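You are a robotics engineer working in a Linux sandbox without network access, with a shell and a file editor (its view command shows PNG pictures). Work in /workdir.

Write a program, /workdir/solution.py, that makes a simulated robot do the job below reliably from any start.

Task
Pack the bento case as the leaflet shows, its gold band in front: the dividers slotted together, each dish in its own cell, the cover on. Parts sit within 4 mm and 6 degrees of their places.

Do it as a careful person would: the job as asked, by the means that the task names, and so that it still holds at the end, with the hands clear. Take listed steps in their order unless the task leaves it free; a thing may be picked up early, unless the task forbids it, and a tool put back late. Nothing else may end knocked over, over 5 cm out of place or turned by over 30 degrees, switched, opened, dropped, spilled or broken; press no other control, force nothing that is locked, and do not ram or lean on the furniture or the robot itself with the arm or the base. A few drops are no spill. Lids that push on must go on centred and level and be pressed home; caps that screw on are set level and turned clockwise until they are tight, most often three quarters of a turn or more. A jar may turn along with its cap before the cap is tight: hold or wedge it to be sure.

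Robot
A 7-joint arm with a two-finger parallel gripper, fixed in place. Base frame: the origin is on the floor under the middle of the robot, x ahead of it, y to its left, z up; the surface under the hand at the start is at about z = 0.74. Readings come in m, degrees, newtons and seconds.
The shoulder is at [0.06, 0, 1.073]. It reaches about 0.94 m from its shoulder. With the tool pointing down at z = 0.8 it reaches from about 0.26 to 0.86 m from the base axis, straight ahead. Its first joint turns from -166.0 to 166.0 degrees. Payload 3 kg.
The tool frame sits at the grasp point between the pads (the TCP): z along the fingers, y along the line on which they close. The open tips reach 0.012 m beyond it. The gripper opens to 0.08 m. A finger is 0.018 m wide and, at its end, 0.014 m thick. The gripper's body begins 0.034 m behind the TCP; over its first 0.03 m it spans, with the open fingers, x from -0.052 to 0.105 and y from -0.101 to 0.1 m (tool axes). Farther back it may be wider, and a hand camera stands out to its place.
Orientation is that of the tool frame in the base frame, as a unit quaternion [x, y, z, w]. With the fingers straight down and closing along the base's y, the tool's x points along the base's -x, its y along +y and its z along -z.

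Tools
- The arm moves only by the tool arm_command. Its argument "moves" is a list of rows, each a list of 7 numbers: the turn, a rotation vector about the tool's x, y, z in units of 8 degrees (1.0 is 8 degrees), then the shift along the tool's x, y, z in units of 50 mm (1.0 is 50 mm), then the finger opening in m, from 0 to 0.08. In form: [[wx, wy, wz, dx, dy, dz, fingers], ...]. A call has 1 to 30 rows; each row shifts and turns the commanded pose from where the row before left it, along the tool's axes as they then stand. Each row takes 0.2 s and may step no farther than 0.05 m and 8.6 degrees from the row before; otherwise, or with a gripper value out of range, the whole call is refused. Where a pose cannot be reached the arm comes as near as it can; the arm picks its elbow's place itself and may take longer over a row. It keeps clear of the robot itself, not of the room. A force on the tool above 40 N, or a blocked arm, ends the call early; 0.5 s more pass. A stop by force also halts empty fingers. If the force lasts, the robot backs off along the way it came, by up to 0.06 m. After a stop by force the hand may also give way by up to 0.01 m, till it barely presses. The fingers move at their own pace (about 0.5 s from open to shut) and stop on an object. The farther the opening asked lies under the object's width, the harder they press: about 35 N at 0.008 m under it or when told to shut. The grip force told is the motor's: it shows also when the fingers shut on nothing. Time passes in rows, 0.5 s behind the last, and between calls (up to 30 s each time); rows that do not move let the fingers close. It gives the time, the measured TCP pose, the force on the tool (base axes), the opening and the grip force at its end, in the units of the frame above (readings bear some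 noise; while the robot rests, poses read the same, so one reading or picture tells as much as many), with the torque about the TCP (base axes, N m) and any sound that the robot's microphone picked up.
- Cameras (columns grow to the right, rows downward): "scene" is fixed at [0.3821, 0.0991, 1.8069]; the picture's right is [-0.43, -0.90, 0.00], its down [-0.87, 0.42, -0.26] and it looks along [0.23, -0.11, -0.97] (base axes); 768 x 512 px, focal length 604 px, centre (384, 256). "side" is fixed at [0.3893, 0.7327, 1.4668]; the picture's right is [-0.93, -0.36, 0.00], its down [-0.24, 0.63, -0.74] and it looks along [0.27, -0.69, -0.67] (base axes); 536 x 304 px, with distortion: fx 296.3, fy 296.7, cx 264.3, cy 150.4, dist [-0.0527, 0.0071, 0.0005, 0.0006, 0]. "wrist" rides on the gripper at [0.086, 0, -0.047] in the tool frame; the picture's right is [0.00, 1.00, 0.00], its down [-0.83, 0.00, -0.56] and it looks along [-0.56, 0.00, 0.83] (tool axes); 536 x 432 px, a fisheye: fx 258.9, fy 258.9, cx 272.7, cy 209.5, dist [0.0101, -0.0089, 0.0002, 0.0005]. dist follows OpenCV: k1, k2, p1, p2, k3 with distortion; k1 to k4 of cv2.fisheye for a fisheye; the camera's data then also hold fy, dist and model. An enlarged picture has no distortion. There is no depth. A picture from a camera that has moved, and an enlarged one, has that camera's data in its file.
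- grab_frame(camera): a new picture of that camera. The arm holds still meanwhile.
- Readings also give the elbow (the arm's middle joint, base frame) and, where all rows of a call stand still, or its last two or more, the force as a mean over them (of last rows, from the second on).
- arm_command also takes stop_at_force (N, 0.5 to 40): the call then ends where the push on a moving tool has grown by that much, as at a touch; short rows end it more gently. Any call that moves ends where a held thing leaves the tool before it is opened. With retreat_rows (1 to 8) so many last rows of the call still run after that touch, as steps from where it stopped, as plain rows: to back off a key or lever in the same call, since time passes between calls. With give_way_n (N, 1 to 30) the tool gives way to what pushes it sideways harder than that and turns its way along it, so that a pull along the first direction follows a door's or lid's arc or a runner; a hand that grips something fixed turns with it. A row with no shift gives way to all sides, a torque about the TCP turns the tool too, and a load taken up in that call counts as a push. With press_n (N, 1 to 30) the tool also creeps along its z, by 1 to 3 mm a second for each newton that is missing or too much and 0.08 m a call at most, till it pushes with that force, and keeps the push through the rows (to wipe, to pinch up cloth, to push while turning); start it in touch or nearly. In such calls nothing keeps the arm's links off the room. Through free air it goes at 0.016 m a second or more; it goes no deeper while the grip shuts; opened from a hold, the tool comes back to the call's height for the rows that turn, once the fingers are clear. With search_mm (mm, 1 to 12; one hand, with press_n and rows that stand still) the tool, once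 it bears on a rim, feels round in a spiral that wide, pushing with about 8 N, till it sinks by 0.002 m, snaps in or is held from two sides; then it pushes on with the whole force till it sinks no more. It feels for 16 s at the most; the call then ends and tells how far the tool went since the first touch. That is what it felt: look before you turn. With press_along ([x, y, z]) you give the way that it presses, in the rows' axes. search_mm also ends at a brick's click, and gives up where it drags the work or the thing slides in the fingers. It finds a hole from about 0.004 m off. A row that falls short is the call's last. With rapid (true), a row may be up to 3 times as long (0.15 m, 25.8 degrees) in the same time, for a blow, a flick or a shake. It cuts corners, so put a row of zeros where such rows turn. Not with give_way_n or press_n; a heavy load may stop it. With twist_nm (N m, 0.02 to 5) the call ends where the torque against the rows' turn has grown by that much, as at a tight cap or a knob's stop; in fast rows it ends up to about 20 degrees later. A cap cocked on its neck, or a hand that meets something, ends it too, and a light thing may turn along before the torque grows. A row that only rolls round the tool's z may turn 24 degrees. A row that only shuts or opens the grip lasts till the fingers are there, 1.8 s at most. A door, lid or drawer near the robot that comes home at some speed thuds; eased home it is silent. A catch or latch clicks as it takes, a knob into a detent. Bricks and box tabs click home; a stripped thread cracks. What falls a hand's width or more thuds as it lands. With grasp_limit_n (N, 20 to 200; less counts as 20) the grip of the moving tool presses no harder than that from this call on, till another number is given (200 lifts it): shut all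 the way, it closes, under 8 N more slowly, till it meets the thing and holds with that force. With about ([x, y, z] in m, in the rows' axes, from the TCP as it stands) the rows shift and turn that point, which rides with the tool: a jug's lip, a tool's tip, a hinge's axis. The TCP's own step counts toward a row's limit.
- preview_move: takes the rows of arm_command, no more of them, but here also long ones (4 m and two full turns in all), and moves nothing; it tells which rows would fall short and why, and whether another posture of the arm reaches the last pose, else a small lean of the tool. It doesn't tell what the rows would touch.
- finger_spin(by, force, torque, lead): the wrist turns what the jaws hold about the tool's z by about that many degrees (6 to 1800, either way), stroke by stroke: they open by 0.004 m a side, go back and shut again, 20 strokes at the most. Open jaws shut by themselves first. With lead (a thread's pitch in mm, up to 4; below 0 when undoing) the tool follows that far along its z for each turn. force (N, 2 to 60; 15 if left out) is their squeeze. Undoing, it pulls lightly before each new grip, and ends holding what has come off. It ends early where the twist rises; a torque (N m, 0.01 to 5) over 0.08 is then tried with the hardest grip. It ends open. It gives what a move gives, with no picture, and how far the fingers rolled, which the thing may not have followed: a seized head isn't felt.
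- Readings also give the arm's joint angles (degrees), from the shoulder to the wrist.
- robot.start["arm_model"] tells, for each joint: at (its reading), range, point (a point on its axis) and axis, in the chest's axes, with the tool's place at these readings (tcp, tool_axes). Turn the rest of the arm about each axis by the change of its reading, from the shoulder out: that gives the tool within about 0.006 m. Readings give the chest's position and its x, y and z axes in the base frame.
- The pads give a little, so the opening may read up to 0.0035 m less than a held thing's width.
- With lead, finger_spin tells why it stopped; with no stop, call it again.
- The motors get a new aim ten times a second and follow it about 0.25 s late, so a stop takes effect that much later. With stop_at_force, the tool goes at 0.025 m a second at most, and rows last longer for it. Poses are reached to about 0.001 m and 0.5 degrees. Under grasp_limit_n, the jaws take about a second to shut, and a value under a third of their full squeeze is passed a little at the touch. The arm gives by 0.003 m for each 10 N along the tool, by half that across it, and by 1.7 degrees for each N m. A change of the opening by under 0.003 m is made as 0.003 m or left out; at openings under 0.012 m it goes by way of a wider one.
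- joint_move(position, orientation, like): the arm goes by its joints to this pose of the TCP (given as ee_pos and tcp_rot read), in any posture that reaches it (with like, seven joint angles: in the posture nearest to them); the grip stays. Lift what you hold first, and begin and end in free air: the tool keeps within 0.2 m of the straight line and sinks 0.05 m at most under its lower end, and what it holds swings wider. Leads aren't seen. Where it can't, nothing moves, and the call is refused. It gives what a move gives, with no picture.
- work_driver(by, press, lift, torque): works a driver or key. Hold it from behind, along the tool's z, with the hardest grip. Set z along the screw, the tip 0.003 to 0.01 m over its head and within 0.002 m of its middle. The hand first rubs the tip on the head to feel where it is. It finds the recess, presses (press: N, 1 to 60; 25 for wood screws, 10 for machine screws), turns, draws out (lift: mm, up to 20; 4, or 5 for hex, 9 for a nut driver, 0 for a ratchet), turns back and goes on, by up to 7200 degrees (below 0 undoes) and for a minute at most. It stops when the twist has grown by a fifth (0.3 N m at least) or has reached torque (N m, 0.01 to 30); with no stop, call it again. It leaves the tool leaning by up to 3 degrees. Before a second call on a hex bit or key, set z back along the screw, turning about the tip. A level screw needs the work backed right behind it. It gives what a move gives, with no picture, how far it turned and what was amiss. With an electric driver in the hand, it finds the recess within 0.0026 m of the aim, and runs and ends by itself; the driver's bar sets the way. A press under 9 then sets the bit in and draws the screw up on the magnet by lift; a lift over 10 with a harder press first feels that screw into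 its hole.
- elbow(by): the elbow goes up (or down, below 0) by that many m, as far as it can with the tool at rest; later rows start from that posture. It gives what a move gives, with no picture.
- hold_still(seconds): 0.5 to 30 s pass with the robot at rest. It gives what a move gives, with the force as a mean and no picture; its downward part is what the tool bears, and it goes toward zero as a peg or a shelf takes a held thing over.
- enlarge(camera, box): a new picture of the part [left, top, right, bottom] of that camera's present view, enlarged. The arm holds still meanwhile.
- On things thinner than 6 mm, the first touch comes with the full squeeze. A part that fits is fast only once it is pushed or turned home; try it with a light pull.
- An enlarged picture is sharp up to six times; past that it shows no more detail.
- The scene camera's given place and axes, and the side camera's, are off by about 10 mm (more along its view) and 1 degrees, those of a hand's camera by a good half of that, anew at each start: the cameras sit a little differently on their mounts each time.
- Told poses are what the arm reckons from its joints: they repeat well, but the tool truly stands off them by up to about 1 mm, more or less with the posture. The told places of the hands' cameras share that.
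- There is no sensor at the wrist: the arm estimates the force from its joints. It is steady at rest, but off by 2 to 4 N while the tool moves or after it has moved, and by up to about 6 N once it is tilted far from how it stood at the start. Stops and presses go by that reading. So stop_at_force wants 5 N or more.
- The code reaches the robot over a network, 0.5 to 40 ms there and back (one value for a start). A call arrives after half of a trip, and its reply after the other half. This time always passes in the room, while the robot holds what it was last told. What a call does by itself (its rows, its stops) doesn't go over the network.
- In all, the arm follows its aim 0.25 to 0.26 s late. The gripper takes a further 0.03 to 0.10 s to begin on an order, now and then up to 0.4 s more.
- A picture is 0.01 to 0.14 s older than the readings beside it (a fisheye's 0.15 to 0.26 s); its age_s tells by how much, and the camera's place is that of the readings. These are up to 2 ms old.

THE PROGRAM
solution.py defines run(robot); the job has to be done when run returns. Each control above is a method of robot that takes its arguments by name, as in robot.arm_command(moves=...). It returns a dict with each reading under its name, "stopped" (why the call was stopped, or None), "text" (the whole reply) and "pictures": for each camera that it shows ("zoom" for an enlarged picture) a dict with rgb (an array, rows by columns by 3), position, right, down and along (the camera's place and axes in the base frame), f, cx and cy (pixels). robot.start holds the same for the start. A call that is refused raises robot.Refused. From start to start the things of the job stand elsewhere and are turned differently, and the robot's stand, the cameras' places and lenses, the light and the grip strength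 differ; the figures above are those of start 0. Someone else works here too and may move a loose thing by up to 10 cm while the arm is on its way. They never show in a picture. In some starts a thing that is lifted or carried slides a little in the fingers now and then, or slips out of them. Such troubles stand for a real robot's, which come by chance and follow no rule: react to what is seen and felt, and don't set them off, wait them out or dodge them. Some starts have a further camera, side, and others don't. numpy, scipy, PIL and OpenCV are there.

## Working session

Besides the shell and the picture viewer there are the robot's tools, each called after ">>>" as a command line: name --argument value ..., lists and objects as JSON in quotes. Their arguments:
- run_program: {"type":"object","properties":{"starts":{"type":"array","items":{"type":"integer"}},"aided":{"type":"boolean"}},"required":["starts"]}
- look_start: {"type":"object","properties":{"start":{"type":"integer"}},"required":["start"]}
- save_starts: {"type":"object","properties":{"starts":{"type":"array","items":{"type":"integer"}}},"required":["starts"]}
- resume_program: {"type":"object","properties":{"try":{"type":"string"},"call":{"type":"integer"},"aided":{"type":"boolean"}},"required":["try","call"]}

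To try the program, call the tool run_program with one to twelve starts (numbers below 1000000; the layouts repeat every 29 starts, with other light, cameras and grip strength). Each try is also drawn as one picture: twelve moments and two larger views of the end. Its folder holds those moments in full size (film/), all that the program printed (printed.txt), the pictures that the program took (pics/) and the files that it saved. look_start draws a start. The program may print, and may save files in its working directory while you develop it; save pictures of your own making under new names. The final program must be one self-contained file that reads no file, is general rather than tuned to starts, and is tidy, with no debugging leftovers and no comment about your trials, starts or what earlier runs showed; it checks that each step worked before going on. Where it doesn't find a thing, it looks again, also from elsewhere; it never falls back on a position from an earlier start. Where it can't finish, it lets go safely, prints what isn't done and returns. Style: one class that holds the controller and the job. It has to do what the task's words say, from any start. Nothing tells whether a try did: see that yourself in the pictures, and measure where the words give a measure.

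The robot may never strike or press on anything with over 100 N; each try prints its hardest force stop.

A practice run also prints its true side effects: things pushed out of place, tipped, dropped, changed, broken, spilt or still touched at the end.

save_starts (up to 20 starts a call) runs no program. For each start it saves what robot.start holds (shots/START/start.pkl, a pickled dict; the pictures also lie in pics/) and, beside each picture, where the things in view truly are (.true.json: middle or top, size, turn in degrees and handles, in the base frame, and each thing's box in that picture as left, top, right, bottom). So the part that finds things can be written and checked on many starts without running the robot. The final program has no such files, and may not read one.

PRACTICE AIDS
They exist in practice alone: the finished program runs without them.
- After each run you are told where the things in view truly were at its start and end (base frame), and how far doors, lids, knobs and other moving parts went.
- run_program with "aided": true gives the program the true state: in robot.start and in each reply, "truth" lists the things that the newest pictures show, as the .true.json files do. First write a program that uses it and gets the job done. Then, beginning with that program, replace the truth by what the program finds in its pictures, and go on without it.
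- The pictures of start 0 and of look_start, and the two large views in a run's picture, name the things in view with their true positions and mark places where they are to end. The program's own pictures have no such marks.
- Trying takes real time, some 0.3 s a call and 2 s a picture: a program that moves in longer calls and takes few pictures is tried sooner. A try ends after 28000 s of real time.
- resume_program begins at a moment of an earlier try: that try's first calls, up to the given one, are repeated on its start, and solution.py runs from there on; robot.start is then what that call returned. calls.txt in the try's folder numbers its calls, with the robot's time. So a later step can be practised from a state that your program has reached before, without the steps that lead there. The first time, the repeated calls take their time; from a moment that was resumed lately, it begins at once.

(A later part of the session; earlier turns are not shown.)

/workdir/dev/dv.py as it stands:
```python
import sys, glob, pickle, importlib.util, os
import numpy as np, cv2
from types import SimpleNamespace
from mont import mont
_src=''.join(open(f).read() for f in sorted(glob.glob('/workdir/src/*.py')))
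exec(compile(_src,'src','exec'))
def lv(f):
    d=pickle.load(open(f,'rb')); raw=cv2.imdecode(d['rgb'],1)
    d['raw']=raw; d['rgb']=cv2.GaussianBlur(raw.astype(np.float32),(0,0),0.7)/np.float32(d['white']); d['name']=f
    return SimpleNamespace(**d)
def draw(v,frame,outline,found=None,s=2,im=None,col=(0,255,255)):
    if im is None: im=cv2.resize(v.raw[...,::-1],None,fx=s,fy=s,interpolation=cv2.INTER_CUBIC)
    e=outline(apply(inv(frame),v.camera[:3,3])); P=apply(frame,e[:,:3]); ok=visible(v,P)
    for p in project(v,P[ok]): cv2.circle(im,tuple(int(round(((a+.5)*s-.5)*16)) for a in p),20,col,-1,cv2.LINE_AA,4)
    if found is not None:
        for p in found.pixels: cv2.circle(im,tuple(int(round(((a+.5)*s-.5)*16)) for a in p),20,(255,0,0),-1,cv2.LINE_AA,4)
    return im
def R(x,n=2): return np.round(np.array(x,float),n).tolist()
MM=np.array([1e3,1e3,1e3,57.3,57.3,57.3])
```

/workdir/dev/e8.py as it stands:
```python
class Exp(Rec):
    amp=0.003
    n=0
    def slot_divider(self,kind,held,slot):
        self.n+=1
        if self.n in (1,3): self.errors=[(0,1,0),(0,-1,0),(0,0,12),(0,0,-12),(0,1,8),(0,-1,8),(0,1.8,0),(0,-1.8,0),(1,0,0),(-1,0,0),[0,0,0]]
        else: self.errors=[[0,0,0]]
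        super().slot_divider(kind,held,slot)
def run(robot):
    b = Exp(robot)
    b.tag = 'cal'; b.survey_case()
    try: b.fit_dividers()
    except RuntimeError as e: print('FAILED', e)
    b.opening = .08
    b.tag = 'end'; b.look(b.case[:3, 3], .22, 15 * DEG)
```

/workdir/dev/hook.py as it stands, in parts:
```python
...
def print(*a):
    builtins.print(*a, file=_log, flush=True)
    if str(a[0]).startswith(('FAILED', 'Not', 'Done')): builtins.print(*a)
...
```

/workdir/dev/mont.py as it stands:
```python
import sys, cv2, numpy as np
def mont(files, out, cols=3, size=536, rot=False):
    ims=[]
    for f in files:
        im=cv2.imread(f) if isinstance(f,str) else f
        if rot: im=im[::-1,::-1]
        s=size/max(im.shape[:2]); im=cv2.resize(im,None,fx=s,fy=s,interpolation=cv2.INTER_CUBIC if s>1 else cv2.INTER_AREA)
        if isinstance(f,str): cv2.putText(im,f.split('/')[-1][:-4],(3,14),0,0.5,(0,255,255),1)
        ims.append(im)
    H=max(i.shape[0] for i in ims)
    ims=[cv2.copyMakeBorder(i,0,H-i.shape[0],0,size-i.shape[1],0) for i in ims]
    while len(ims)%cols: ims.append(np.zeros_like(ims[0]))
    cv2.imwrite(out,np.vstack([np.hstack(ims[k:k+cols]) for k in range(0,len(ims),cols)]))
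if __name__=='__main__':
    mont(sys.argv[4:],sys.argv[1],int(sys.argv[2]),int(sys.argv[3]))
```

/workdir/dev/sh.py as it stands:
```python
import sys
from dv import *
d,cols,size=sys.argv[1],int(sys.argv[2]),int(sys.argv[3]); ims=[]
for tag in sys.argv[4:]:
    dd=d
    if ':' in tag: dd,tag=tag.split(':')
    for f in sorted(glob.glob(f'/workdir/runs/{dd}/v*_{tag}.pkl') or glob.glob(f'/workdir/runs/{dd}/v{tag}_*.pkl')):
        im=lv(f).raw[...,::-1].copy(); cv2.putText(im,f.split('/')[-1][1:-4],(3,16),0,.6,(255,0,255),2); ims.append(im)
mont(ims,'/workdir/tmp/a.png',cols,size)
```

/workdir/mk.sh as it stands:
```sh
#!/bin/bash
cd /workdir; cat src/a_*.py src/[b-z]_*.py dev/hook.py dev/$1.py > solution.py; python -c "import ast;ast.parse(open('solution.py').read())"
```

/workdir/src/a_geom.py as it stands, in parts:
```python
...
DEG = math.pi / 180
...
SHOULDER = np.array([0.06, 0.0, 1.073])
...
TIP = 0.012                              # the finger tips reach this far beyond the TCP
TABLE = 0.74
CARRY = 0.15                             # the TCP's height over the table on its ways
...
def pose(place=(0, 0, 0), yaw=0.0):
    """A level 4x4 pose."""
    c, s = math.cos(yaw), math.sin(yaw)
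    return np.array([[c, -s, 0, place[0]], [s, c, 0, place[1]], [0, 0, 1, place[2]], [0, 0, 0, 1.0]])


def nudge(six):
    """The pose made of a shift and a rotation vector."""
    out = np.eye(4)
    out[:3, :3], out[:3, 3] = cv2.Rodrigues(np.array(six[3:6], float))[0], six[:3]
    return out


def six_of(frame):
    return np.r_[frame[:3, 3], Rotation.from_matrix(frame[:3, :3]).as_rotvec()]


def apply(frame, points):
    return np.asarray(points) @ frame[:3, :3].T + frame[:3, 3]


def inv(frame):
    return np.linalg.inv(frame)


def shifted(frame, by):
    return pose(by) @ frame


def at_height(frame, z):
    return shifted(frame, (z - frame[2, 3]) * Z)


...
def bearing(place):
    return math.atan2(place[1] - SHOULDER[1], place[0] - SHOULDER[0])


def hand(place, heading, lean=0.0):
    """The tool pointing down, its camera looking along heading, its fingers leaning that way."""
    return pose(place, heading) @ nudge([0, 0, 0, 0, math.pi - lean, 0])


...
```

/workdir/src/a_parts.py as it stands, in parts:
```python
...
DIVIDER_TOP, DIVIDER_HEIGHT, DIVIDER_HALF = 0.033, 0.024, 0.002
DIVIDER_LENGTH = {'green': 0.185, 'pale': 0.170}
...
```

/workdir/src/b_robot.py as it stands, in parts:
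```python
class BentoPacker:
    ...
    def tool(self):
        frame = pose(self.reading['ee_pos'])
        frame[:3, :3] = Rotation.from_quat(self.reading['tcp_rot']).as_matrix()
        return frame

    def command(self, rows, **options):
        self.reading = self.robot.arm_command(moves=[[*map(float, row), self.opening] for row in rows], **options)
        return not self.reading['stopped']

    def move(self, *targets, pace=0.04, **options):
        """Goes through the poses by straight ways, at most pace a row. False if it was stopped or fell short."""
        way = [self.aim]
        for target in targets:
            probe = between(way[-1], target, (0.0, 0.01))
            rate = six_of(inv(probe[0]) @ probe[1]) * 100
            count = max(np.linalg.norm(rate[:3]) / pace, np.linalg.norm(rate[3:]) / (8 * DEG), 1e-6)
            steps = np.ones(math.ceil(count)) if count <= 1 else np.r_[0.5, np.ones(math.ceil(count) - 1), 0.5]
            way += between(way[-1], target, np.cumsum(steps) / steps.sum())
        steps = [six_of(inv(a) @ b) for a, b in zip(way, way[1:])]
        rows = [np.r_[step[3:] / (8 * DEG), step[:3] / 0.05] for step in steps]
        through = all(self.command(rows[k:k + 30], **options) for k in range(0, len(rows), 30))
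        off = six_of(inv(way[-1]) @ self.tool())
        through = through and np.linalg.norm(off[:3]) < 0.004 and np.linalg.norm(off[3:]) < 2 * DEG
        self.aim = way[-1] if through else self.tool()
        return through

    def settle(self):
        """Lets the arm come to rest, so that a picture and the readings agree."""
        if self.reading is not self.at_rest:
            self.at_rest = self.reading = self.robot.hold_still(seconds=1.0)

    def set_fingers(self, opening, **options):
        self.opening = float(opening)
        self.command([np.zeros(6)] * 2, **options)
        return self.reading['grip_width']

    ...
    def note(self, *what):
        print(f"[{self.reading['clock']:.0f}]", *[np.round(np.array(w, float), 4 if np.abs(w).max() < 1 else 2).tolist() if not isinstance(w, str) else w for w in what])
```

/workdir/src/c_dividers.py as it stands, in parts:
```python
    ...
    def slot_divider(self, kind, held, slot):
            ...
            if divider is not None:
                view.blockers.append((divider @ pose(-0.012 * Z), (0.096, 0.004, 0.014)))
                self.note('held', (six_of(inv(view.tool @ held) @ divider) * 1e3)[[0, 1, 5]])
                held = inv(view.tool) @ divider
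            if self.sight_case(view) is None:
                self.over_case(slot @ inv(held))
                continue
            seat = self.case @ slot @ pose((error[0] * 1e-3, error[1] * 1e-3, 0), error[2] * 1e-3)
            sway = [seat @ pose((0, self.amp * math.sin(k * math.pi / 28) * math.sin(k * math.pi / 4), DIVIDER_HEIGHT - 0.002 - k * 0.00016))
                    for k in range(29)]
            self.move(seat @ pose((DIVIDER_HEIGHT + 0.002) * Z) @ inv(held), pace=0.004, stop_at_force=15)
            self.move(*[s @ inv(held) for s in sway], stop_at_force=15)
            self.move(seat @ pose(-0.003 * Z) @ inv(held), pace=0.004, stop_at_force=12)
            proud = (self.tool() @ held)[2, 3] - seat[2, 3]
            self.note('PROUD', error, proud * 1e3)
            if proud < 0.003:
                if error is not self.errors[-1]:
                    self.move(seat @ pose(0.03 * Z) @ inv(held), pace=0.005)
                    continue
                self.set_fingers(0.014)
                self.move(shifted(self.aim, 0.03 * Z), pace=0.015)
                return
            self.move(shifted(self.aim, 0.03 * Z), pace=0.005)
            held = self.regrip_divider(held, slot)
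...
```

```bash
cd /workdir/dev && cat > t5.py <<'E'
from dv import *
run=sys.argv[1]
for f in sorted(glob.glob(f'/workdir/runs/{run}/v*.pkl')):
    v=lv(f)
    if v.width>.006: continue
    c=[t for t in v.truth if 'case' in t['name']][0]
    d=min([t for t in v.truth if 'divider' in t['name'] and 'board' not in t['name']],key=lambda t:np.linalg.norm(np.array(t['centre'])-v.tool[:3,3]))
    print(f[-14:-4],R(v.clock,0),'in hand',R(apply(inv(v.tool),d['centre'])*1e3,0),'tilt',d['tilt'],R((np.array(d['foot_top_z'])-v.tool[2,3])*1e3,0),'case',c['centre'][:2],c['yaw'])
E
python t5.py 015_start11; grep -E "held|PROUD|regrip" ../runs/015_start11/log.txt | cut -c1-60 | paste - - - | head -40
```

```text
v013_green 61.0 in hand [-11.0, 1.0, 15.0] tilt 0 [-27.0, -3.0] case [0.507, 0.493] -46.0
v014_green 64.0 in hand [-10.0, 1.0, 15.0] tilt 0 [-27.0, -3.0] case [0.507, 0.493] -46.0
v015_green 78.0 in hand [-10.0, 1.0, 15.0] tilt 0 [-28.0, -3.0] case [0.506, 0.492] -46.0
v016_green 92.0 in hand [-10.0, 1.0, 16.0] tilt 0 [-28.0, -4.0] case [0.507, 0.492] -46.0
v017_green 106.0 in hand [-11.0, 1.0, 15.0] tilt 0 [-27.0, -3.0] case [0.508, 0.492] -46.0
v018_green 120.0 in hand [-11.0, 1.0, 16.0] tilt 1 [-29.0, -3.0] case [0.508, 0.492] -47.0
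v019_green 143.0 in hand [-9.0, 2.0, 7.0] tilt 1 [-19.0, 6.0] case [0.508, 0.492] -47.0
v020_green 166.0 in hand [-9.0, 1.0, 13.0] tilt 0 [-26.0, -2.0] case [0.508, 0.492] -47.0
v021_green 180.0 in hand [-9.0, 1.0, 13.0] tilt 0 [-26.0, -1.0] case [0.508, 0.49] -47.0
v022_green 204.0 in hand [-12.0, 2.0, 11.0] tilt 0 [-23.0, 1.0] case [0.507, 0.491] -46.0
v023_green 218.0 in hand [-12.0, 1.0, 10.0] tilt 0 [-23.0, 3.0] case [0.508, 0.491] -46.0
v024_green 232.0 in hand [-11.0, 1.0, 10.0] tilt 0 [-22.0, 2.0] case [0.509, 0.49] -46.0
v027_green 266.0 in hand [-14.0, 1.0, 15.0] tilt 1 [-26.0, -2.0] case [0.509, 0.49] -46.0
v028_green 269.0 in hand [-13.0, 1.0, 15.0] tilt 0 [-26.0, -2.0] case [0.509, 0.49] -46.0
/v031_pale 302.0 in hand [-38.0, 1.0, 14.0] tilt 1 [-26.0, -2.0] case [0.51, 0.491] -46.0
/v032_pale 314.0 in hand [-11.0, 1.0, 9.0] tilt 1 [-22.0, 4.0] case [0.51, 0.491] -46.0
/v033_pale 337.0 in hand [-8.0, 0.0, 14.0] tilt 1 [-26.0, -2.0] case [0.509, 0.491] -46.0
/v034_pale 351.0 in hand [-8.0, 1.0, 14.0] tilt 0 [-26.0, -2.0] case [0.51, 0.49] -46.0
/v035_pale 365.0 in hand [-8.0, 1.0, 14.0] tilt 0 [-27.0, -2.0] case [0.51, 0.489] -45.0
/v036_pale 379.0 in hand [-8.0, 0.0, 14.0] tilt 0 [-26.0, -2.0] case [0.51, 0.489] -46.0
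/v037_pale 393.0 in hand [-9.0, 0.0, 14.0] tilt 0 [-26.0, -1.0] case [0.51, 0.49] -46.0
/v038_pale 416.0 in hand [-9.0, 1.0, 10.0] tilt 0 [-22.0, 2.0] case [0.51, 0.49] -46.0
/v039_pale 430.0 in hand [-9.0, 1.0, 10.0] tilt 0 [-22.0, 2.0] case [0.509, 0.491] -46.0
/v040_pale 444.0 in hand [-9.0, 1.0, 10.0] tilt 0 [-22.0, 2.0] case [0.51, 0.491] -46.0
/v041_pale 460.0 in hand [-10.0, 0.0, 10.0] tilt 0 [-22.0, 2.0] case [0.509, 0.491] -46.0
/v042_pale 474.0 in hand [-9.0, 1.0, 10.0] tilt 0 [-23.0, 2.0] case [0.508, 0.49] -46.0
/v045_pale 508.0 in hand [-57.0, 1.0, 15.0] tilt 0 [-26.0, -2.0] case [0.508, 0.49] -46.0
/v046_pale 520.0 in hand [-11.0, 0.0, 7.0] tilt 1 [-20.0, 6.0] case [0.508, 0.49] -46.0
[64] held [0.28, 0.25, -4.17]	[74] PROUD [0.0, 1.0, 0.0] 0.0609	[78] held [0.0165, 0.0039, 0.5032]
[88] PROUD [0.0, -1.0, 0.0] 0.1073	[92] held [-0.0897, 0.0593, 0.0893]	[102] PROUD [0.0, 0.0, 12.0] 0.2801
[106] held [0.09, -0.03, -1.09]	[116] PROUD [0.0, 0.0, -12.0] 0.3484	[120] held [0.0174, 0.0174, 0.2368]
[130] PROUD [0.0, 1.0, 8.0] 14.03	[136] regrip -0.2458	[143] held [-0.38, -1.22, -0.35]
[153] PROUD [0.0, -1.0, 8.0] 5.67	[159] regrip -5.79	[166] held [-0.04, 1.13, 0.4]
[176] PROUD [0.0, 1.8, 0.0] -0.5421	[180] held [-0.0716, -0.0549, -0.6128]	[190] PROUD [0.0, -1.8, 0.0] 11.86
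[196] regrip -1.82	[204] held [2.51, -0.4, 1.7]	[213] PROUD [1.0, 0.0, 0.0] -3.11
[218] held [0.0051, 0.0284, 0.0681]	[227] PROUD [-1.0, 0.0, 0.0] -3.33	[232] held [-0.0268, -0.066, -0.9345]
[242] PROUD [0.0, 0.0, 0.0] -3.93	[269] held [0.24, 0.35, -3.4]	[278] PROUD [0.0, 0.0, 0.0] 0.0151
[306] regrip -0.358	[314] held [2.8, -0.97, -4.6]	[324] PROUD [0.0, 1.0, 0.0] 8.15
[330] regrip -5.39	[337] held [-0.8879, 0.848, -0.7117]	[346] PROUD [0.0, -1.0, 0.0] 0.0744
[351] held [0.02, 0.15, 1.29]	[360] PROUD [0.0, 0.0, 12.0] -0.4765	[365] held [-0.1045, -0.0216, 0.4755]
[375] PROUD [0.0, 0.0, -12.0] -0.55	[379] held [0.15, -0.24, -3.07]	[389] PROUD [0.0, 1.0, 8.0] -0.4755
[393] held [0.038, 0.0115, -0.6675]	[403] PROUD [0.0, -1.0, 8.0] 12.14	[409] regrip -1.39
[416] held [0.68, -0.54, 1.21]	[426] PROUD [0.0, 1.8, 0.0] -4.09	[430] held [-0.0583, -0.0167, -0.3903]
[440] PROUD [0.0, -1.8, 0.0] -4.67	[444] held [0.06, 0.06, 1.32]	[455] PROUD [1.0, 0.0, 0.0] -4.47
[460] held [-0.02, -0.04, -1.09]	[470] PROUD [-1.0, 0.0, 0.0] -4.24	[474] held [0.05, 0.03, 1.6]
[484] PROUD [0.0, 0.0, 0.0] -3.61	[512] regrip 0.2058	[520] held [3.06, -0.56, -3.12]
[530] PROUD [0.0, 0.0, 0.0] -3.68		
```

```bash
cd /workdir && python - <<'E'
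s=open('src/b_robot.py').read()
s=s.replace("""        off = six_of(inv(way[-1]) @ self.tool())
        through = through and np.linalg.norm(off[:3]) < 0.004 and np.linalg.norm(off[3:]) < 2 * DEG
        self.aim = way[-1] if through else self.tool()
        return through""","""        self.aim = way[-1] if through else self.tool()
        off = six_of(inv(way[-1]) @ self.tool())
        return through and np.linalg.norm(off[:3]) < 0.004 and np.linalg.norm(off[3:]) < 2 * DEG""")
open('src/b_robot.py','w').write(s)
s=open('src/c_dividers.py').read()
a=s.index("            sway = [seat"); b=s.index("            self.move(seat @ pose(-0.003")
s=s[:a]+'''            self.move(seat @ pose((DIVIDER_HEIGHT + 0.003) * Z) @ inv(held), pace=0.004, stop_at_force=15)
            def feel(w):
                self.settle()
                T = self.tool()
                self.note(w, six_of(inv(self.aim) @ T) * [1e3, 1e3, 1e3, 57.3, 57.3, 57.3], np.array(self.reading['contact_force']) @ T[:3, :3], np.array(self.reading['moment']) @ T[:3, :3])
            feel('free ')
            self.move(seat @ pose((DIVIDER_HEIGHT - 0.004) * Z) @ inv(held), pace=0.002)
            feel('touch')
            end = DIVIDER_LENGTH[kind] / 2
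            for ends in ((0, 1), (1, 0)):
                sway = []
                for k in range(13):
                    a, b = np.array(ends) * self.amp * math.sin(k * math.pi / 6)
                    sway.append(seat @ pose((0, (a + b) / 2, DIVIDER_HEIGHT - 0.004), (b - a) / 2 / end))
                self.move(*[s @ inv(held) for s in sway])
                feel('sway ')
'''+s[b:]
open('src/c_dividers.py','w').write(s)
s=open('dev/e8.py').read()
s=s.replace("amp=0.003","amp=0.004").replace("[(0,1,0),(0,-1,0),(0,0,12),(0,0,-12),(0,1,8),(0,-1,8),(0,1.8,0),(0,-1.8,0),(1,0,0),(-1,0,0),[0,0,0]]","[(0,0,0),(0,1,11),(0,-1,11),(0,1,-11),(0,-1,-11),(0,2,0),(0,-2,0),[0,0,0]]")
s+='''    T=b.aim.copy()
    far=hand(apply(pose(SHOULDER*X,bearing(T[:3,3])),(.9,0,1.1)),bearing(T[:3,3]))
    b.move(at_height(T,1.1)); T=b.aim.copy(); b.verbose=True
    print(b.move(far), b.aim[:3,3], b.reading['text'][-300:]); b.aim=far; print(b.move(T), T[:3,3])
'''
open('dev/e8.py','w').write(s)
E
./mk.sh e8
```

```text
(no output)
```

>>> run_program --starts '[11]' --aided true

```text
start 11: the program ran to its end; ended at 531 s after 334 calls; force stops 0; side effects: none; picture: runs/016_start11/film.png
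truly, at the start (base frame, m): bento case middle [0.507, 0.493, 0.756], turned -46.0 degrees; long green divider middle [0.222, 0.782, 0.761], turned 41.0 degrees; short pale divider middle [0.186, 0.823, 0.761], turned 41.0 degrees; long green divider middle [0.24, 0.762, 0.761], turned 41.0 degrees; short pale divider middle [0.204, 0.802, 0.761], turned 41.0 degrees; clear cover middle [0.328, 0.661, 0.79], turned -49.0 degrees; blue omelette dish middle [0.76, 0.255, 0.764], turned -48.0 degrees; yellow black bean dish middle [0.711, 0.421, 0.764], turned -48.0 degrees; green radish dish middle [0.653, 0.264, 0.764], turned -48.0 degrees; teal carrot dish middle [0.815, 0.305, 0.764], turned -48.0 degrees; purple knotweed dish middle [0.601, 0.322, 0.764], turned -48.0 degrees; white pork dish middle [0.763, 0.363, 0.764], turned -48.0 degrees; pink soy bean dish middle [0.705, 0.206, 0.764], turned -48.0 degrees; brown rice dish middle [0.656, 0.372, 0.764], turned -48.0 degrees; orange plum dish middle [0.708, 0.314, 0.764], turned -48.0 degrees; square steel tray middle [0.708, 0.314, 0.75], turned -48.0 degrees
truly, at the end (base frame, m): bento case middle [0.522, 0.494, 0.756], turned -44.0 degrees; long green divider middle [0.503, 0.474, 0.76], turned 136.0 degrees; short pale divider middle [0.186, 0.823, 0.761], turned 41.0 degrees; long green divider middle [0.542, 0.514, 0.76], turned 136.0 degrees; short pale divider middle [0.455, 0.56, 0.784], turned 46.0 degrees; clear cover middle [0.328, 0.661, 0.79], turned -49.0 degrees; blue omelette dish middle [0.76, 0.255, 0.764], turned -48.0 degrees; yellow black bean dish middle [0.711, 0.421, 0.764], turned -48.0 degrees; green radish dish middle [0.653, 0.264, 0.764], turned -48.0 degrees; teal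 carrot dish middle [0.815, 0.305, 0.764], turned -48.0 degrees; purple knotweed dish middle [0.601, 0.322, 0.764], turned -48.0 degrees; white pork dish middle [0.763, 0.363, 0.764], turned -48.0 degrees; pink soy bean dish middle [0.705, 0.206, 0.764], turned -48.0 degrees; brown rice dish middle [0.656, 0.372, 0.764], turned -48.0 degrees; orange plum dish middle [0.708, 0.314, 0.764], turned -48.0 degrees
FAILED a pale divider does not go into its slots
```

```bash
cd /workdir && grep -E "PROUD|regrip|touch|sway|free" runs/016_start11/log.txt | cut -c1-120; tail -16 runs/016_start11/log.txt | cut -c1-250
```

```text
[53] free  [0.4149, -0.336, -0.2015, 0.0828, -0.1076, -0.3045] [-0.16, -1.84, -2.4] [-0.2902, 0.0232, -0.0887]
[56] touch [0.46, -1.39, -4.1, 0.13, -0.0, -0.3] [0.26, 0.55, -10.4] [-0.2967, 0.0585, -0.0493]
[61] sway  [-0.02, -1.04, -0.2, -0.08, 0.09, -0.05] [-0.37, -0.77, -2.7] [-0.254, 0.0596, -0.0796]
[65] sway  [0.199, -0.6872, -0.0013, -0.2172, -0.2301, -0.1542] [0.4, -0.7, -2.01] [-0.1005, -0.1404, -0.02]
[67] PROUD [0.0, 0.0, 0.0] -0.1529
[75] free  [0.0715, -0.7414, -0.301, 0.2342, -0.0459, -0.0859] [-0.58, -2.13, -3.19] [-0.3395, 0.1273, -0.0392]
[78] touch [-0.0, -0.53, -1.5, 0.15, 0.36, -0.09] [-1.54, -1.99, -4.7] [-0.4027, 0.4739, -0.0222]
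[82] sway  [0.0715, -0.4583, -0.5007, 0.296, -0.1956, -0.086] [-0.51, 0.77, -1.8] [-0.2045, 0.1348, 0.0807]
[87] sway  [0.0712, -0.8828, -0.3012, -0.1274, -0.0198, -0.1913] [-1.63, -1.48, -1.5] [-0.2899, 0.275, 0.1218]
[89] PROUD [0.0, 1.0, 11.0] 12.73
[95] regrip -1.14
[106] free  [0.7587, 0.7492, -0.0049, 0.0975, -0.6611, 0.3892] [-0.66, 0.64, -2.79] [-0.1198, 0.0083, 0.0314]
[109] touch [0.54, 0.11, -3.9, 0.25, -0.6, 0.39] [-1.73, 1.31, -11.09] [-0.3177, 0.1088, -0.0471]
[113] sway  [-0.0913, 0.1858, -0.0049, -0.088, -0.2116, -0.1221] [0.49, -0.07, -1.8] [-0.12, -0.1627, 0.0802]
[118] sway  [0.1919, 0.3264, 0.2951, -0.0262, -0.3614, 0.1335] [0.41, -0.85, -1.9] [-0.2047, -0.0768, 0.1113]
[120] PROUD [0.0, -1.0, 11.0] -0.3877
[127] free  [0.2216, 0.6426, 0.1951, 0.0157, -0.2559, 0.2205] [-0.81, -1.04, -0.8] [-0.1481, 0.0246, -0.0293]
[130] touch [-0.2747, 0.5813, -0.9049, 0.0449, 0.1055, 0.0701] [-1.26, 0.31, -3.1] [-0.1235, 0.1864, -0.0104]
[135] sway  [0.5657, 0.1411, 0.1951, -0.2401, -0.2716, 0.2205] [-0.72, -0.12, -1.2] [-0.0552, 0.0578, 0.0205]
[140] sway  [0.635, 0.069, 0.2951, -0.1951, -0.166, -0.1857] [-0.43, -0.13, -1.1] [-0.0979, 0.0579, 0.0605]
[141] PROUD [0.0, 1.0, -11.0] 12.56
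[148] regrip -1.37
[158] free  [0.6026, 0.6981, 0.2951, 0.1654, -0.1957, 0.0575] [0.75, -0.81, -2.4] [-0.0748, -0.1536, 0.0007]
[161] touch [1.02, 0.26, -0.6, 0.14, -0.56, 0.06] [0.6, 0.04, -3.81] [-0.036, -0.268, -0.059]
[166] sway  [0.5882, 0.1326, -0.0049, -0.1505, -0.0601, 0.3133] [-0.6523, -0.4727, -0.9006] [0.0263, 0.1616, 0.1004]
[170] sway  [0.5157, 0.0637, 0.2951, -0.2559, -0.0149, 0.2081] [-0.03, -0.98, -2.4] [-0.1817, 0.0758, 0.0604]
[172] PROUD [0.0, -1.0, -11.0] -0.6476
[180] free  [0.5494, 0.8327, -0.1049, -0.1053, 0.0453, 0.1444] [-1.31, -1.23, -2.3] [-0.2249, 0.0491, -0.0801]
[183] touch [-0.04, -0.0, -1.0, -0.12, 0.3, 0.14] [-0.88, 0.81, -3.4] [-0.0158, 0.1774, -0.0397]
[188] sway  [0.5494, 0.8327, -0.1049, -0.2106, 0.0905, 0.1444] [-0.57, -0.4, -1.9] [-0.0698, 0.0306, -0.06]
[192] sway  [0.2592, 0.5575, 0.2951, -0.2558, -0.0148, -0.0061] [-1.14, -3.01, -1.11] [-0.1758, 0.0399, 0.0302]
[194] PROUD [0.0, 2.0, 0.0] -0.7229
[202] free  [0.0338, 0.8064, -0.3049, 0.196, 0.1653, 0.3401] [-0.48, 0.36, -1.6] [0.0107, 0.1057, -0.0103]
[205] touch [-0.0, -0.47, -3.1, 0.26, 0.01, 0.34] [-0.93, 1.7, -7.41] [0.0014, 0.0424, -0.0102]
[209] sway  [-0.58, -0.87, -3.0, 0.56, 0.13, 0.7] [-0.77, -2.16, -7.48] [-0.135, 0.1608, -0.0319]
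[214] sway  [0.0104, -0.0418, 0.2951, 0.1959, 0.1652, 0.0842] [0.58, -2.07, -0.39] [-0.2644, -0.0986, -0.0604]
[216] PROUD [0.0, -2.0, 0.0] 9.49
[222] regrip -1.68
[233] free  [-0.7813, 0.6485, 0.3951, -0.0775, 0.4059, 0.037] [-0.5655, -0.1331, -0.3042] [-0.097, 0.1005, -0.0806]
[236] touch [-0.5701, 0.575, -0.1049, -0.0, 0.0, 0.037] [0.48, -1.35, -5.1] [-0.1936, -0.1883, -0.08]
[240] sway  [-0.7794, 0.7899, 0.8951, 0.1502, 0.061, 0.037] [-0.91, 0.79, -1.4] [0.1843, 0.0401, 0.0701]
[245] sway  [-0.7115, 0.5769, 0.5951, 0.1336, 0.3167, 0.1425] [1.18, -2.22, -2.89] [0.0477, -0.1353, -0.0594]
[247] PROUD [0.0, 0.0, 0.0] -1.19
[277] free  [-0.4326, 0.7189, 0.3064, 0.0669, 0.2967, -0.1708] [-1.53, -1.34, -1.97] [-0.2681, 0.13, -0.0566]
[280] touch [-0.52, -0.14, -3.39, 0.38, 0.16, -0.13] [-0.86, -0.22, -8.98] [-0.2177, 0.1229, 0.0025]
[284] sway  [-1.02, 0.02, -0.28, -0.04, 0.34, -0.02] [-0.34, 0.42, -4.6] [-0.0916, 0.1353, -0.1091]
[289] sway  [-0.2932, 0.1523, 0.6055, 0.0686, 0.2965, -0.0207] [-0.11, -0.36, -2.2] [-0.1484, 0.0514, -0.038]
[291] PROUD [0.0, 0.0, 0.0] -0.6837
[319] regrip -0.0156
[330] free  [0.257, 0.0368, -0.3049, 0.3852, -0.3378, 0.2117] [-1.28, 0.15, -0.99] [-0.0045, 0.2324, -0.1515]
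[332] touch [0.4015, 0.3181, -0.3049, 0.3421, -0.2319, 0.0624] [-1.03, 2.9, -1.71] [0.1092, 0.288, -0.1022]
[337] sway  [0.3285, 0.1067, 0.2951, 0.5736, 0.1102, 0.2117] [-0.27, 0.26, -2.2] [0.0797, 0.1335, 0.0288]
[342] sway  [-0.3848, -0.4511, -0.0049, 0.2988, -0.1257, 0.0624] [-1.23, -2.19, -2.29] [0.0665, 0.2326, 0.0086]
[344] PROUD [0.0, 0.0, 0.0] 0.2349
[351] free  [0.227, 0.6336, -0.2049, 0.1497, -0.0622, 0.2249] [-1.49, -0.21, -1.4] [-0.0765, 0.2337, -0.0405]
[354] touch [-0.1981, 0.2101, -0.4049, 0.1497, -0.0622, 0.2249] [-0.86, -1.13, -3.0] [-0.2113, 0.1427, 0.0199]
[359] sway  [-0.0572, -0.073, -0.0049, 0.1934, -0.1681, 0.4804] [0.27, -1.0, -1.5] [-0.1766, 0.0229, -0.0296]
[363] sway  [0.3662, -0.4981, 0.1951, 0.2556, -0.0184, 0.2249] [0.12, -3.12, -2.69] [-0.2186, 0.107, -0.0704]
[365] PROUD [0.0, 1.0, 11.0] 0.4049
[373] free  [0.0286, 0.049, -0.4049, 0.2556, -0.0173, 0.343] [-1.27, 0.84, -2.0] [-0.0213, 0.29, 0.0187]
[376] touch [-0.75, 0.26, -4.3, 0.15, -0.06, 0.34] [0.7, 0.54, -10.2] [0.0071, 0.2336, 0.0894]
[380] sway  [-0.68, 0.47, -1.2, 0.15, -0.06, 0.09] [-0.73, 2.81, -5.01] [0.0481, 0.2759, -0.0308]
[385] sway  [0.3142, -0.3734, -0.1049, 0.3, -0.1231, 0.1932] [-0.15, 0.98, -2.7] [-0.1205, 0.063, -0.0601]
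[387] PROUD [0.0, -1.0, 11.0] 0.4727
[394] free  [-0.0999, 0.1702, -0.5049, 0.2989, -0.1255, 0.3988] [0.3, 1.54, -2.71] [-0.0326, 0.177, -0.0609]
[398] touch [-0.8, 0.46, -4.3, 0.34, -0.23, 0.4] [-0.34, -0.77, -10.59] [-0.1848, 0.3776, -0.0415]
[402] sway  [-0.1013, 0.0288, -0.5049, 0.275, 0.2362, 0.1433] [-0.96, 1.41, -4.11] [0.0604, 0.2817, -0.0911]
[407] sway  [-0.0326, -0.184, 0.2951, 0.1495, -0.0628, 0.1433] [0.58, 1.12, -2.4] [0.1279, 0.0548, -0.0903]
[409] PROUD [0.0, 1.0, -11.0] -0.0077
[416] free  [-0.2591, 0.387, -0.5049, 0.1492, -0.0633, 0.3531] [-0.21, 0.35, -4.3] [0.011, 0.1763, -0.1205]
[419] touch [-0.331, 0.3174, -0.7049, 0.2352, -0.2758, 0.3531] [-1.36, 0.08, -4.09] [-0.0889, 0.1502, -0.0802]
[424] sway  [0.3689, -0.1186, -0.1049, 0.3841, -0.3388, 0.1405] [-2.18, 1.1, -0.69] [-0.0072, 0.3401, 0.0778]
[428] sway  [-0.5537, -0.3153, -0.3049, 0.2984, -0.1265, -0.0086] [-1.27, 0.15, -1.9] [-0.1524, 0.2003, -0.0507]
[430] PROUD [0.0, -1.0, -11.0] 13.14
[436] regrip -0.9818
[446] free  [0.1802, 0.2853, 0.1951, 0.2298, 0.3436, 0.5118] [-0.34, -0.08, -2.1] [-0.1126, 0.0432, -0.0308]
[449] touch [-0.6679, 0.0013, -0.8049, 0.1858, 0.4495, 0.5118] [-0.17, -0.94, -6.0] [-0.0978, 0.057, -0.101]
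[454] sway  [-0.0311, -0.3514, 0.0951, -0.0878, 0.2117, 0.4057] [0.15, -1.69, -4.0] [0.0212, -0.0213, -0.03]
[458] sway  [0.1811, -0.4218, 0.0951, 0.0619, 0.1498, 0.4057] [-0.7, 0.14, -3.5] [-0.0554, 0.1983, -0.0204]
[460] PROUD [0.0, 2.0, 0.0] 0.1244
[468] free  [-0.2289, 0.4853, -0.4049, 0.0184, 0.2556, 0.2434] [-1.33, -0.06, -2.81] [-0.1055, 0.1208, 0.0295]
[471] touch [-0.65, 0.63, -4.2, 0.11, 0.04, 0.24] [-0.06, 0.76, -10.0] [0.1062, 0.0206, 0.01]
[475] sway  [-0.72, -0.15, -4.0, -0.23, -0.34, 0.5] [1.51, 1.87, -10.7] [0.234, 0.0328, 0.0487]
[480] sway  [-0.0178, -0.1514, -0.4049, 0.2117, 0.0875, 0.3929] [-0.5001, -0.7769, -0.8979] [-0.0417, 0.0852, -0.0004]
[482] PROUD [0.0, -2.0, 0.0] 13.73
[488] regrip -0.6342
[498] free  [-0.1308, -0.3487, 0.3951, -0.3892, 0.3332, 0.0801] [-1.75, -0.22, -2.21] [-0.0733, 0.2397, -0.0188]
[501] touch [-0.1362, 0.0755, 0.1951, -0.2557, 0.0165, 0.1857] [-1.12, -0.7, -3.8] [0.0005, -0.0567, 0.0197]
[505] sway  [-0.206, 0.004, 0.3951, -0.178, 0.4222, 0.3357] [0.23, 0.08, -2.2] [0.0209, 0.0213, 0.0202]
[510] sway  [-0.3349, -0.9877, 0.2951, -0.4338, 0.4389, 0.4414] [-1.06, 0.35, -0.61] [0.0139, 0.1562, -0.0687]
[512] PROUD [0.0, 0.0, 0.0] 3.07
[518] regrip -1.03
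[498] free  [-0.1308, -0.3487, 0.3951, -0.3892, 0.3332, 0.0801] [-1.75, -0.22, -2.21] [-0.0733, 0.2397, -0.0188]
[501] touch [-0.1362, 0.0755, 0.1951, -0.2557, 0.0165, 0.1857] [-1.12, -0.7, -3.8] [0.0005, -0.0567, 0.0197]
[505] sway  [-0.206, 0.004, 0.3951, -0.178, 0.4222, 0.3357] [0.23, 0.08, -2.2] [0.0209, 0.0213, 0.0202]
[510] sway  [-0.3349, -0.9877, 0.2951, -0.4338, 0.4389, 0.4414] [-1.06, 0.35, -0.61] [0.0139, 0.1562, -0.0687]
   ~ 512.2 [0.4928, 0.5078, 0.7783] [-1.4, -0.2, 3.2] 0.0032 28.9 ['stopped in row 7: the force on the tool changed by as much as was aske']
[512] PROUD [0.0, 0.0, 0.0] 3.07
[518] regrip -1.03
FAILED a pale divider does not go into its slots
   ~ 529.0 [0.5408, 0.504, 1.1002] [-1.0, -0.7, 2.4] 0.08 0.1 ['out of reach, approached as far as the arm can: row 1 (row 1: the arm ']
False [0.68175576 0.65070714 1.1       ]  [0.2711, 0.219, 1.1911]
out of reach, approached as far as the arm can: row 1 (row 1: the arm is stretched; short by 0.003 m and 0.0 degrees)
joints allow a turn about the tool's z of: [120.0, -210.0]
chest position: [0.0, -0.0, 1.073]
chest axes: [[1.0, 0.0, 0.0], [0.0, 1.0, 0.0], [0.0, 0.0, 1.0]]
   ~ 530.9 [0.3994, 0.3526, 1.1646] [-3.1, 0.2, 1.9] 0.08 0.1 []
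False [0.53242095 0.49441872 1.1       ]
```

```bash
cd /workdir && python - <<'E'
s=open('src/b_robot.py').read()
s=s.replace("        return not self.reading['stopped']\n","        return not self.reading['stopped'] and 'out of reach' not in self.reading['text']\n")
s=s.replace("    def set_fingers(",'''    def steer(self, target, heights):
        """Comes down over the pose step by step, making up for the joints' friction; gives the trim for later aims."""
        trim = np.eye(4)
        for height in heights:
            step = shifted(target, height * Z)
            self.move(step @ trim, pace=0.01)
            self.settle()
            trim = nudge(np.clip(six_of(inv(self.tool()) @ step @ trim), -TRIM, TRIM))
        self.note('steered', six_of(inv(step) @ self.tool()) * [1e3, 1e3, 1e3, 57.3, 57.3, 57.3])
        return trim

    def set_fingers(''')
open('src/b_robot.py','w').write(s)
s=open('src/a_geom.py').read()
s=s.replace("TABLE = 0.74","TRIM = np.r_[[0.002] * 3, [DEG] * 3]     # the most that the joints' friction accounts for\nTABLE = 0.74")
open('src/a_geom.py','w').write(s)
s=open('src/c_dividers.py').read()
a=s.index("            self.move(seat @ pose((DIVIDER_HEIGHT + 0.003)"); b=s.index("            proud =")
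s=s[:a]+'''            entry = seat @ pose(DIVIDER_HEIGHT * Z)
            hold = inv(held) @ self.steer(entry @ inv(held), (0.0095, 0.0075, 0.0055, 0.004, 0.0025))
            self.move(entry @ pose(-0.002 * Z) @ hold, pace=0.002)
            self.note('entered', six_of(inv(entry @ pose(-0.002 * Z) @ inv(held)) @ self.tool()) * [1e3, 1e3, 1e3, 57.3, 57.3, 57.3])
            sway = np.interp(np.arange(1, 31), (0, 3, 10, 18, 26, 30), (0, 0.0025, -0.003, 0.0035, -0.0035, 0))
            self.move(*[entry @ pose((0, y, -0.002 - 0.00027 * k)) @ hold for k, y in enumerate(sway)], stop_at_force=20)
            self.move(seat @ pose(-0.004 * Z) @ hold, pace=0.004, stop_at_force=14)
'''+s[b:]
s=s.replace("if proud < 0.003:","if proud < 0.005:")
open('src/c_dividers.py','w').write(s)
s=open('dev/e8.py').read()
s=s[:s.index("    T=b.aim.copy()")]
s=s.replace("(0,0,0),(0,1,11),(0,-1,11),(0,1,-11),(0,-1,-11),(0,2,0),(0,-2,0),[0,0,0]","(0,0,0),(0,1,11),(0,-1,11),(0,1,-11),(0,-1,-11),(0,2,0),(0,-2,0),(0,0,0),[0,0,0]")
open('dev/e8.py','w').write(s)
E
./mk.sh e8
```

```text
(no output)
```

>>> run_program --starts '[11]' --aided true

```text
start 11: the program ran to its end; ended at 684 s after 460 calls; force stops 1, the hardest at 40 N; side effects: none; picture: runs/017_start11/film.png
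truly, at the start (base frame, m): bento case middle [0.507, 0.493, 0.756], turned -46.0 degrees; long green divider middle [0.222, 0.782, 0.761], turned 41.0 degrees; short pale divider middle [0.186, 0.823, 0.761], turned 41.0 degrees; long green divider middle [0.24, 0.762, 0.761], turned 41.0 degrees; short pale divider middle [0.204, 0.802, 0.761], turned 41.0 degrees; clear cover middle [0.328, 0.661, 0.79], turned -49.0 degrees; blue omelette dish middle [0.76, 0.255, 0.764], turned -48.0 degrees; yellow black bean dish middle [0.711, 0.421, 0.764], turned -48.0 degrees; green radish dish middle [0.653, 0.264, 0.764], turned -48.0 degrees; teal carrot dish middle [0.815, 0.305, 0.764], turned -48.0 degrees; purple knotweed dish middle [0.601, 0.322, 0.764], turned -48.0 degrees; white pork dish middle [0.763, 0.363, 0.764], turned -48.0 degrees; pink soy bean dish middle [0.705, 0.206, 0.764], turned -48.0 degrees; brown rice dish middle [0.656, 0.372, 0.764], turned -48.0 degrees; orange plum dish middle [0.708, 0.314, 0.764], turned -48.0 degrees; square steel tray middle [0.708, 0.314, 0.75], turned -48.0 degrees
truly, at the end (base frame, m): bento case middle [0.525, 0.495, 0.756], turned -43.0 degrees; long green divider middle [0.505, 0.475, 0.76], turned 137.0 degrees; short pale divider middle [0.607, 0.417, 0.756], turned 44.0 degrees; long green divider middle [0.544, 0.516, 0.76], turned 137.0 degrees; short pale divider middle [0.502, 0.516, 0.76], turned 47.0 degrees; clear cover middle [0.33, 0.659, 0.79], turned -48.0 degrees; blue omelette dish middle [0.76, 0.255, 0.764], turned -48.0 degrees; yellow black bean dish middle [0.711, 0.421, 0.764], turned -48.0 degrees; green radish dish middle [0.653, 0.264, 0.764], turned -48.0 degrees; teal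 carrot dish middle [0.815, 0.305, 0.764], turned -48.0 degrees; purple knotweed dish middle [0.601, 0.322, 0.764], turned -48.0 degrees; white pork dish middle [0.763, 0.363, 0.764], turned -48.0 degrees; pink soy bean dish middle [0.705, 0.206, 0.764], turned -48.0 degrees; brown rice dish middle [0.656, 0.372, 0.764], turned -48.0 degrees; orange plum dish middle [0.708, 0.314, 0.764], turned -48.0 degrees; bento leaflet middle [0.709, 0.664, 0.873], turned -46.0 degrees
```

```bash
cd /workdir && python - <<'E'
import re
out=[]
for l in open('runs/017_start11/log.txt'):
    w=l.split()
    if len(w)>1 and w[1] in('steered','entered'):
        v=eval(l[l.index('[',3):]); out.append(f'{w[1][:2]} x{v[0]:.1f} y{v[1]:.1f} z{v[2]:.1f} yaw{v[5]:.2f}')
    if len(w)>1 and w[1] in ('PROUD','regrip'): print(l.strip(),out); out=[]
E
```

```text
[73] PROUD [0.0, 0.0, 0.0] -0.0633 ['st x-0.4 y0.8 z-0.3 yaw-0.33', 'en x-0.2 y-1.0 z-1.9 yaw0.07']
[98] PROUD [0.0, 1.0, 11.0] -0.2039 ['st x-0.6 y-0.0 z-0.3 yaw0.02', 'en x-0.6 y-0.0 z0.4 yaw0.17']
[123] PROUD [0.0, -1.0, 11.0] -0.519 ['st x0.1 y-0.3 z0.1 yaw0.08', 'en x0.4 y0.1 z-1.7 yaw-0.03']
[148] PROUD [0.0, 1.0, -11.0] -0.6798 ['st x-0.8 y0.1 z0.3 yaw0.21', 'en x0.7 y-0.4 z-1.3 yaw0.21']
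[174] PROUD [0.0, -1.0, -11.0] 9.82 ['st x-0.6 y-0.3 z0.7 yaw0.21', 'en x0.6 y-0.2 z-0.8 yaw0.21']
[180] regrip -1.65 []
[208] PROUD [0.0, 2.0, 0.0] 0.4943 ['st x0.2 y-0.5 z-0.5 yaw-0.20', 'en x-0.2 y0.1 z0.3 yaw-0.20']
[233] PROUD [0.0, -2.0, 0.0] 20.86 ['st x0.1 y0.3 z0.2 yaw-0.32', 'en x-0.0 y-0.4 z-2.6 yaw0.19']
[239] regrip -3.24 []
[268] PROUD [0.0, 0.0, 0.0] -0.2 ['st x-0.6 y0.3 z0.1 yaw0.24', 'en x-0.4 y-0.3 z-1.6 yaw-0.27']
[293] PROUD [0.0, 0.0, 0.0] -0.1932 ['st x0.0 y-0.5 z-0.2 yaw-0.12', 'en x0.0 y0.6 z0.3 yaw-0.12']
[341] PROUD [0.0, 0.0, 0.0] -0.3082 ['st x-0.0 y0.1 z0.5 yaw0.26', 'en x0.4 y0.2 z-0.5 yaw0.40']
[371] regrip -0.2037 []
[400] PROUD [0.0, 0.0, 0.0] -0.6258 ['st x-0.6 y-0.5 z0.2 yaw-0.00', 'en x0.1 y-0.4 z-0.3 yaw-0.00']
[425] PROUD [0.0, 1.0, 11.0] -0.6048 ['st x0.2 y-0.8 z-0.1 yaw0.08', 'en x-0.8 y-0.2 z-0.8 yaw0.08']
[450] PROUD [0.0, -1.0, 11.0] -0.9113 ['st x0.0 y-0.4 z-0.1 yaw-0.01', 'en x0.2 y-0.5 z-1.5 yaw-0.01']
[476] PROUD [0.0, 1.0, -11.0] -1.15 ['st x-0.3 y-0.1 z0.2 yaw0.16', 'en x0.6 y0.2 z0.0 yaw-0.31']
[502] PROUD [0.0, -1.0, -11.0] 9.78 ['st x-0.8 y-0.9 z0.7 yaw-0.23', 'en x-0.3 y-0.6 z0.2 yaw0.39']
[508] regrip -2.45 []
[536] PROUD [0.0, 2.0, 0.0] -0.2258 ['st x-0.1 y0.1 z0.1 yaw0.06', 'en x-0.1 y-0.1 z-1.8 yaw0.06']
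[561] PROUD [0.0, -2.0, 0.0] 13.02 ['st x-0.2 y0.2 z0.8 yaw-0.10', 'en x-0.5 y0.4 z-1.9 yaw-0.10']
[567] regrip -1.89 []
[595] PROUD [0.0, 0.0, 0.0] -0.2458 ['st x0.1 y-0.3 z-0.3 yaw0.22', 'en x-0.1 y0.5 z-0.3 yaw-0.30']
[620] PROUD [0.0, 0.0, 0.0] -0.2266 ['st x0.0 y-0.3 z0.7 yaw-0.14', 'en x-0.1 y-0.2 z-1.4 yaw-0.14']
[649] regrip -0.3632 []
[678] PROUD [0.0, 0.0, 0.0] -4.38 ['st x0.2 y-1.1 z0.2 yaw0.35', 'en x0.1 y-0.6 z-0.5 yaw-0.16']
```

```bash
cd /workdir && tail -16 runs/017_start11/log.txt | cut -c1-170; ls runs/017_start11/*.pkl | tail -6; cd dev; python sh.py 017_start11 4 390 $(ls ../runs/017_start11/*.pkl | tail -4 | sed 's/.*\/v\([0-9]*\)_.*/\1/'); python t5.py 017_start11 | tail -3
```

```text
   ~ 656.3 [0.5433, 0.4617, 0.81] [-0.4, -1.4, 1.5] 0.0 21.5 ['stops so far: 1, the hardest at 40 N']
[658] sight case 0.9387 [-0.0984, 0.6116, -0.9693, -0.6948]
   ~ 658.6 [0.5438, 0.4621, 0.8073] [-1.4, -1.5, 2.4] 0.0 21.5 ['stops so far: 1, the hardest at 40 N']
   ~ 660.8 [0.5434, 0.4643, 0.8061] [-1.6, -0.1, 2.1] 0.0 22.2 ['stops so far: 1, the hardest at 40 N']
   ~ 663.0 [0.5444, 0.4651, 0.8051] [-0.3, -0.8, 2.9] 0.0 21.4 ['stops so far: 1, the hardest at 40 N']
   ~ 665.2 [0.5434, 0.4647, 0.8029] [0.3, 0.4, 2.9] 0.0 21.4 ['stops so far: 1, the hardest at 40 N']
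   ~ 667.5 [0.5436, 0.4641, 0.8013] [0.4, -0.4, 2.5] 0.0 21.1 ['stops so far: 1, the hardest at 40 N']
[669] steered [0.22, -1.15, 0.23, -0.26, 0.01, 0.35]
   ~ 670.3 [0.5434, 0.4647, 0.7977] [-1.4, -0.7, 3.9] 0.0 20.7 ['stops so far: 1, the hardest at 40 N']
[670] entered [0.0637, -0.5935, -0.4742, 0.3154, 0.1367, -0.158]
   ~ 676.8 [0.5436, 0.4646, 0.7887] [0.3, -0.2, 3.1] 0.0 21.5 ['stops so far: 1, the hardest at 40 N']
   ~ 678.5 [0.544, 0.4642, 0.7709] [0.2, 1.1, 2.7] 0.0 21.6 ['stops so far: 1, the hardest at 40 N']
[678] PROUD [0.0, 0.0, 0.0] -4.38
   ~ 679.6 [0.5439, 0.4642, 0.7708] [0.3, 1.0, 2.5] 0.0139 0.0 ['stops so far: 1, the hardest at 40 N']
   ~ 680.7 [0.5434, 0.4645, 0.8008] [0.7, 0.0, 2.6] 0.0139 0.1 ['stops so far: 1, the hardest at 40 N']
   ~ 683.0 [0.5383, 0.4909, 0.9016] [-1.9, -0.9, 0.9] 0.08 0.1 ['stops so far: 1, the hardest at 40 N']
runs/017_start11/v036_pale.pkl
runs/017_start11/v037_pale.pkl
runs/017_start11/v038_pale.pkl
runs/017_start11/v039_pale.pkl
runs/017_start11/v040_pale.pkl
runs/017_start11/v041_end.pkl
/v036_pale 600.0 in hand [-10.0, 1.0, 15.0] tilt 0 [-27.0, -3.0] case [0.523, 0.496] -43.0
/v039_pale 645.0 in hand [-61.0, 1.0, 14.0] tilt 1 [-26.0, -1.0] case [0.525, 0.495] -43.0
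/v040_pale 658.0 in hand [17.0, 38.0, 50.0] tilt 0 [-62.0, -38.0] case [0.525, 0.495] -43.0
```

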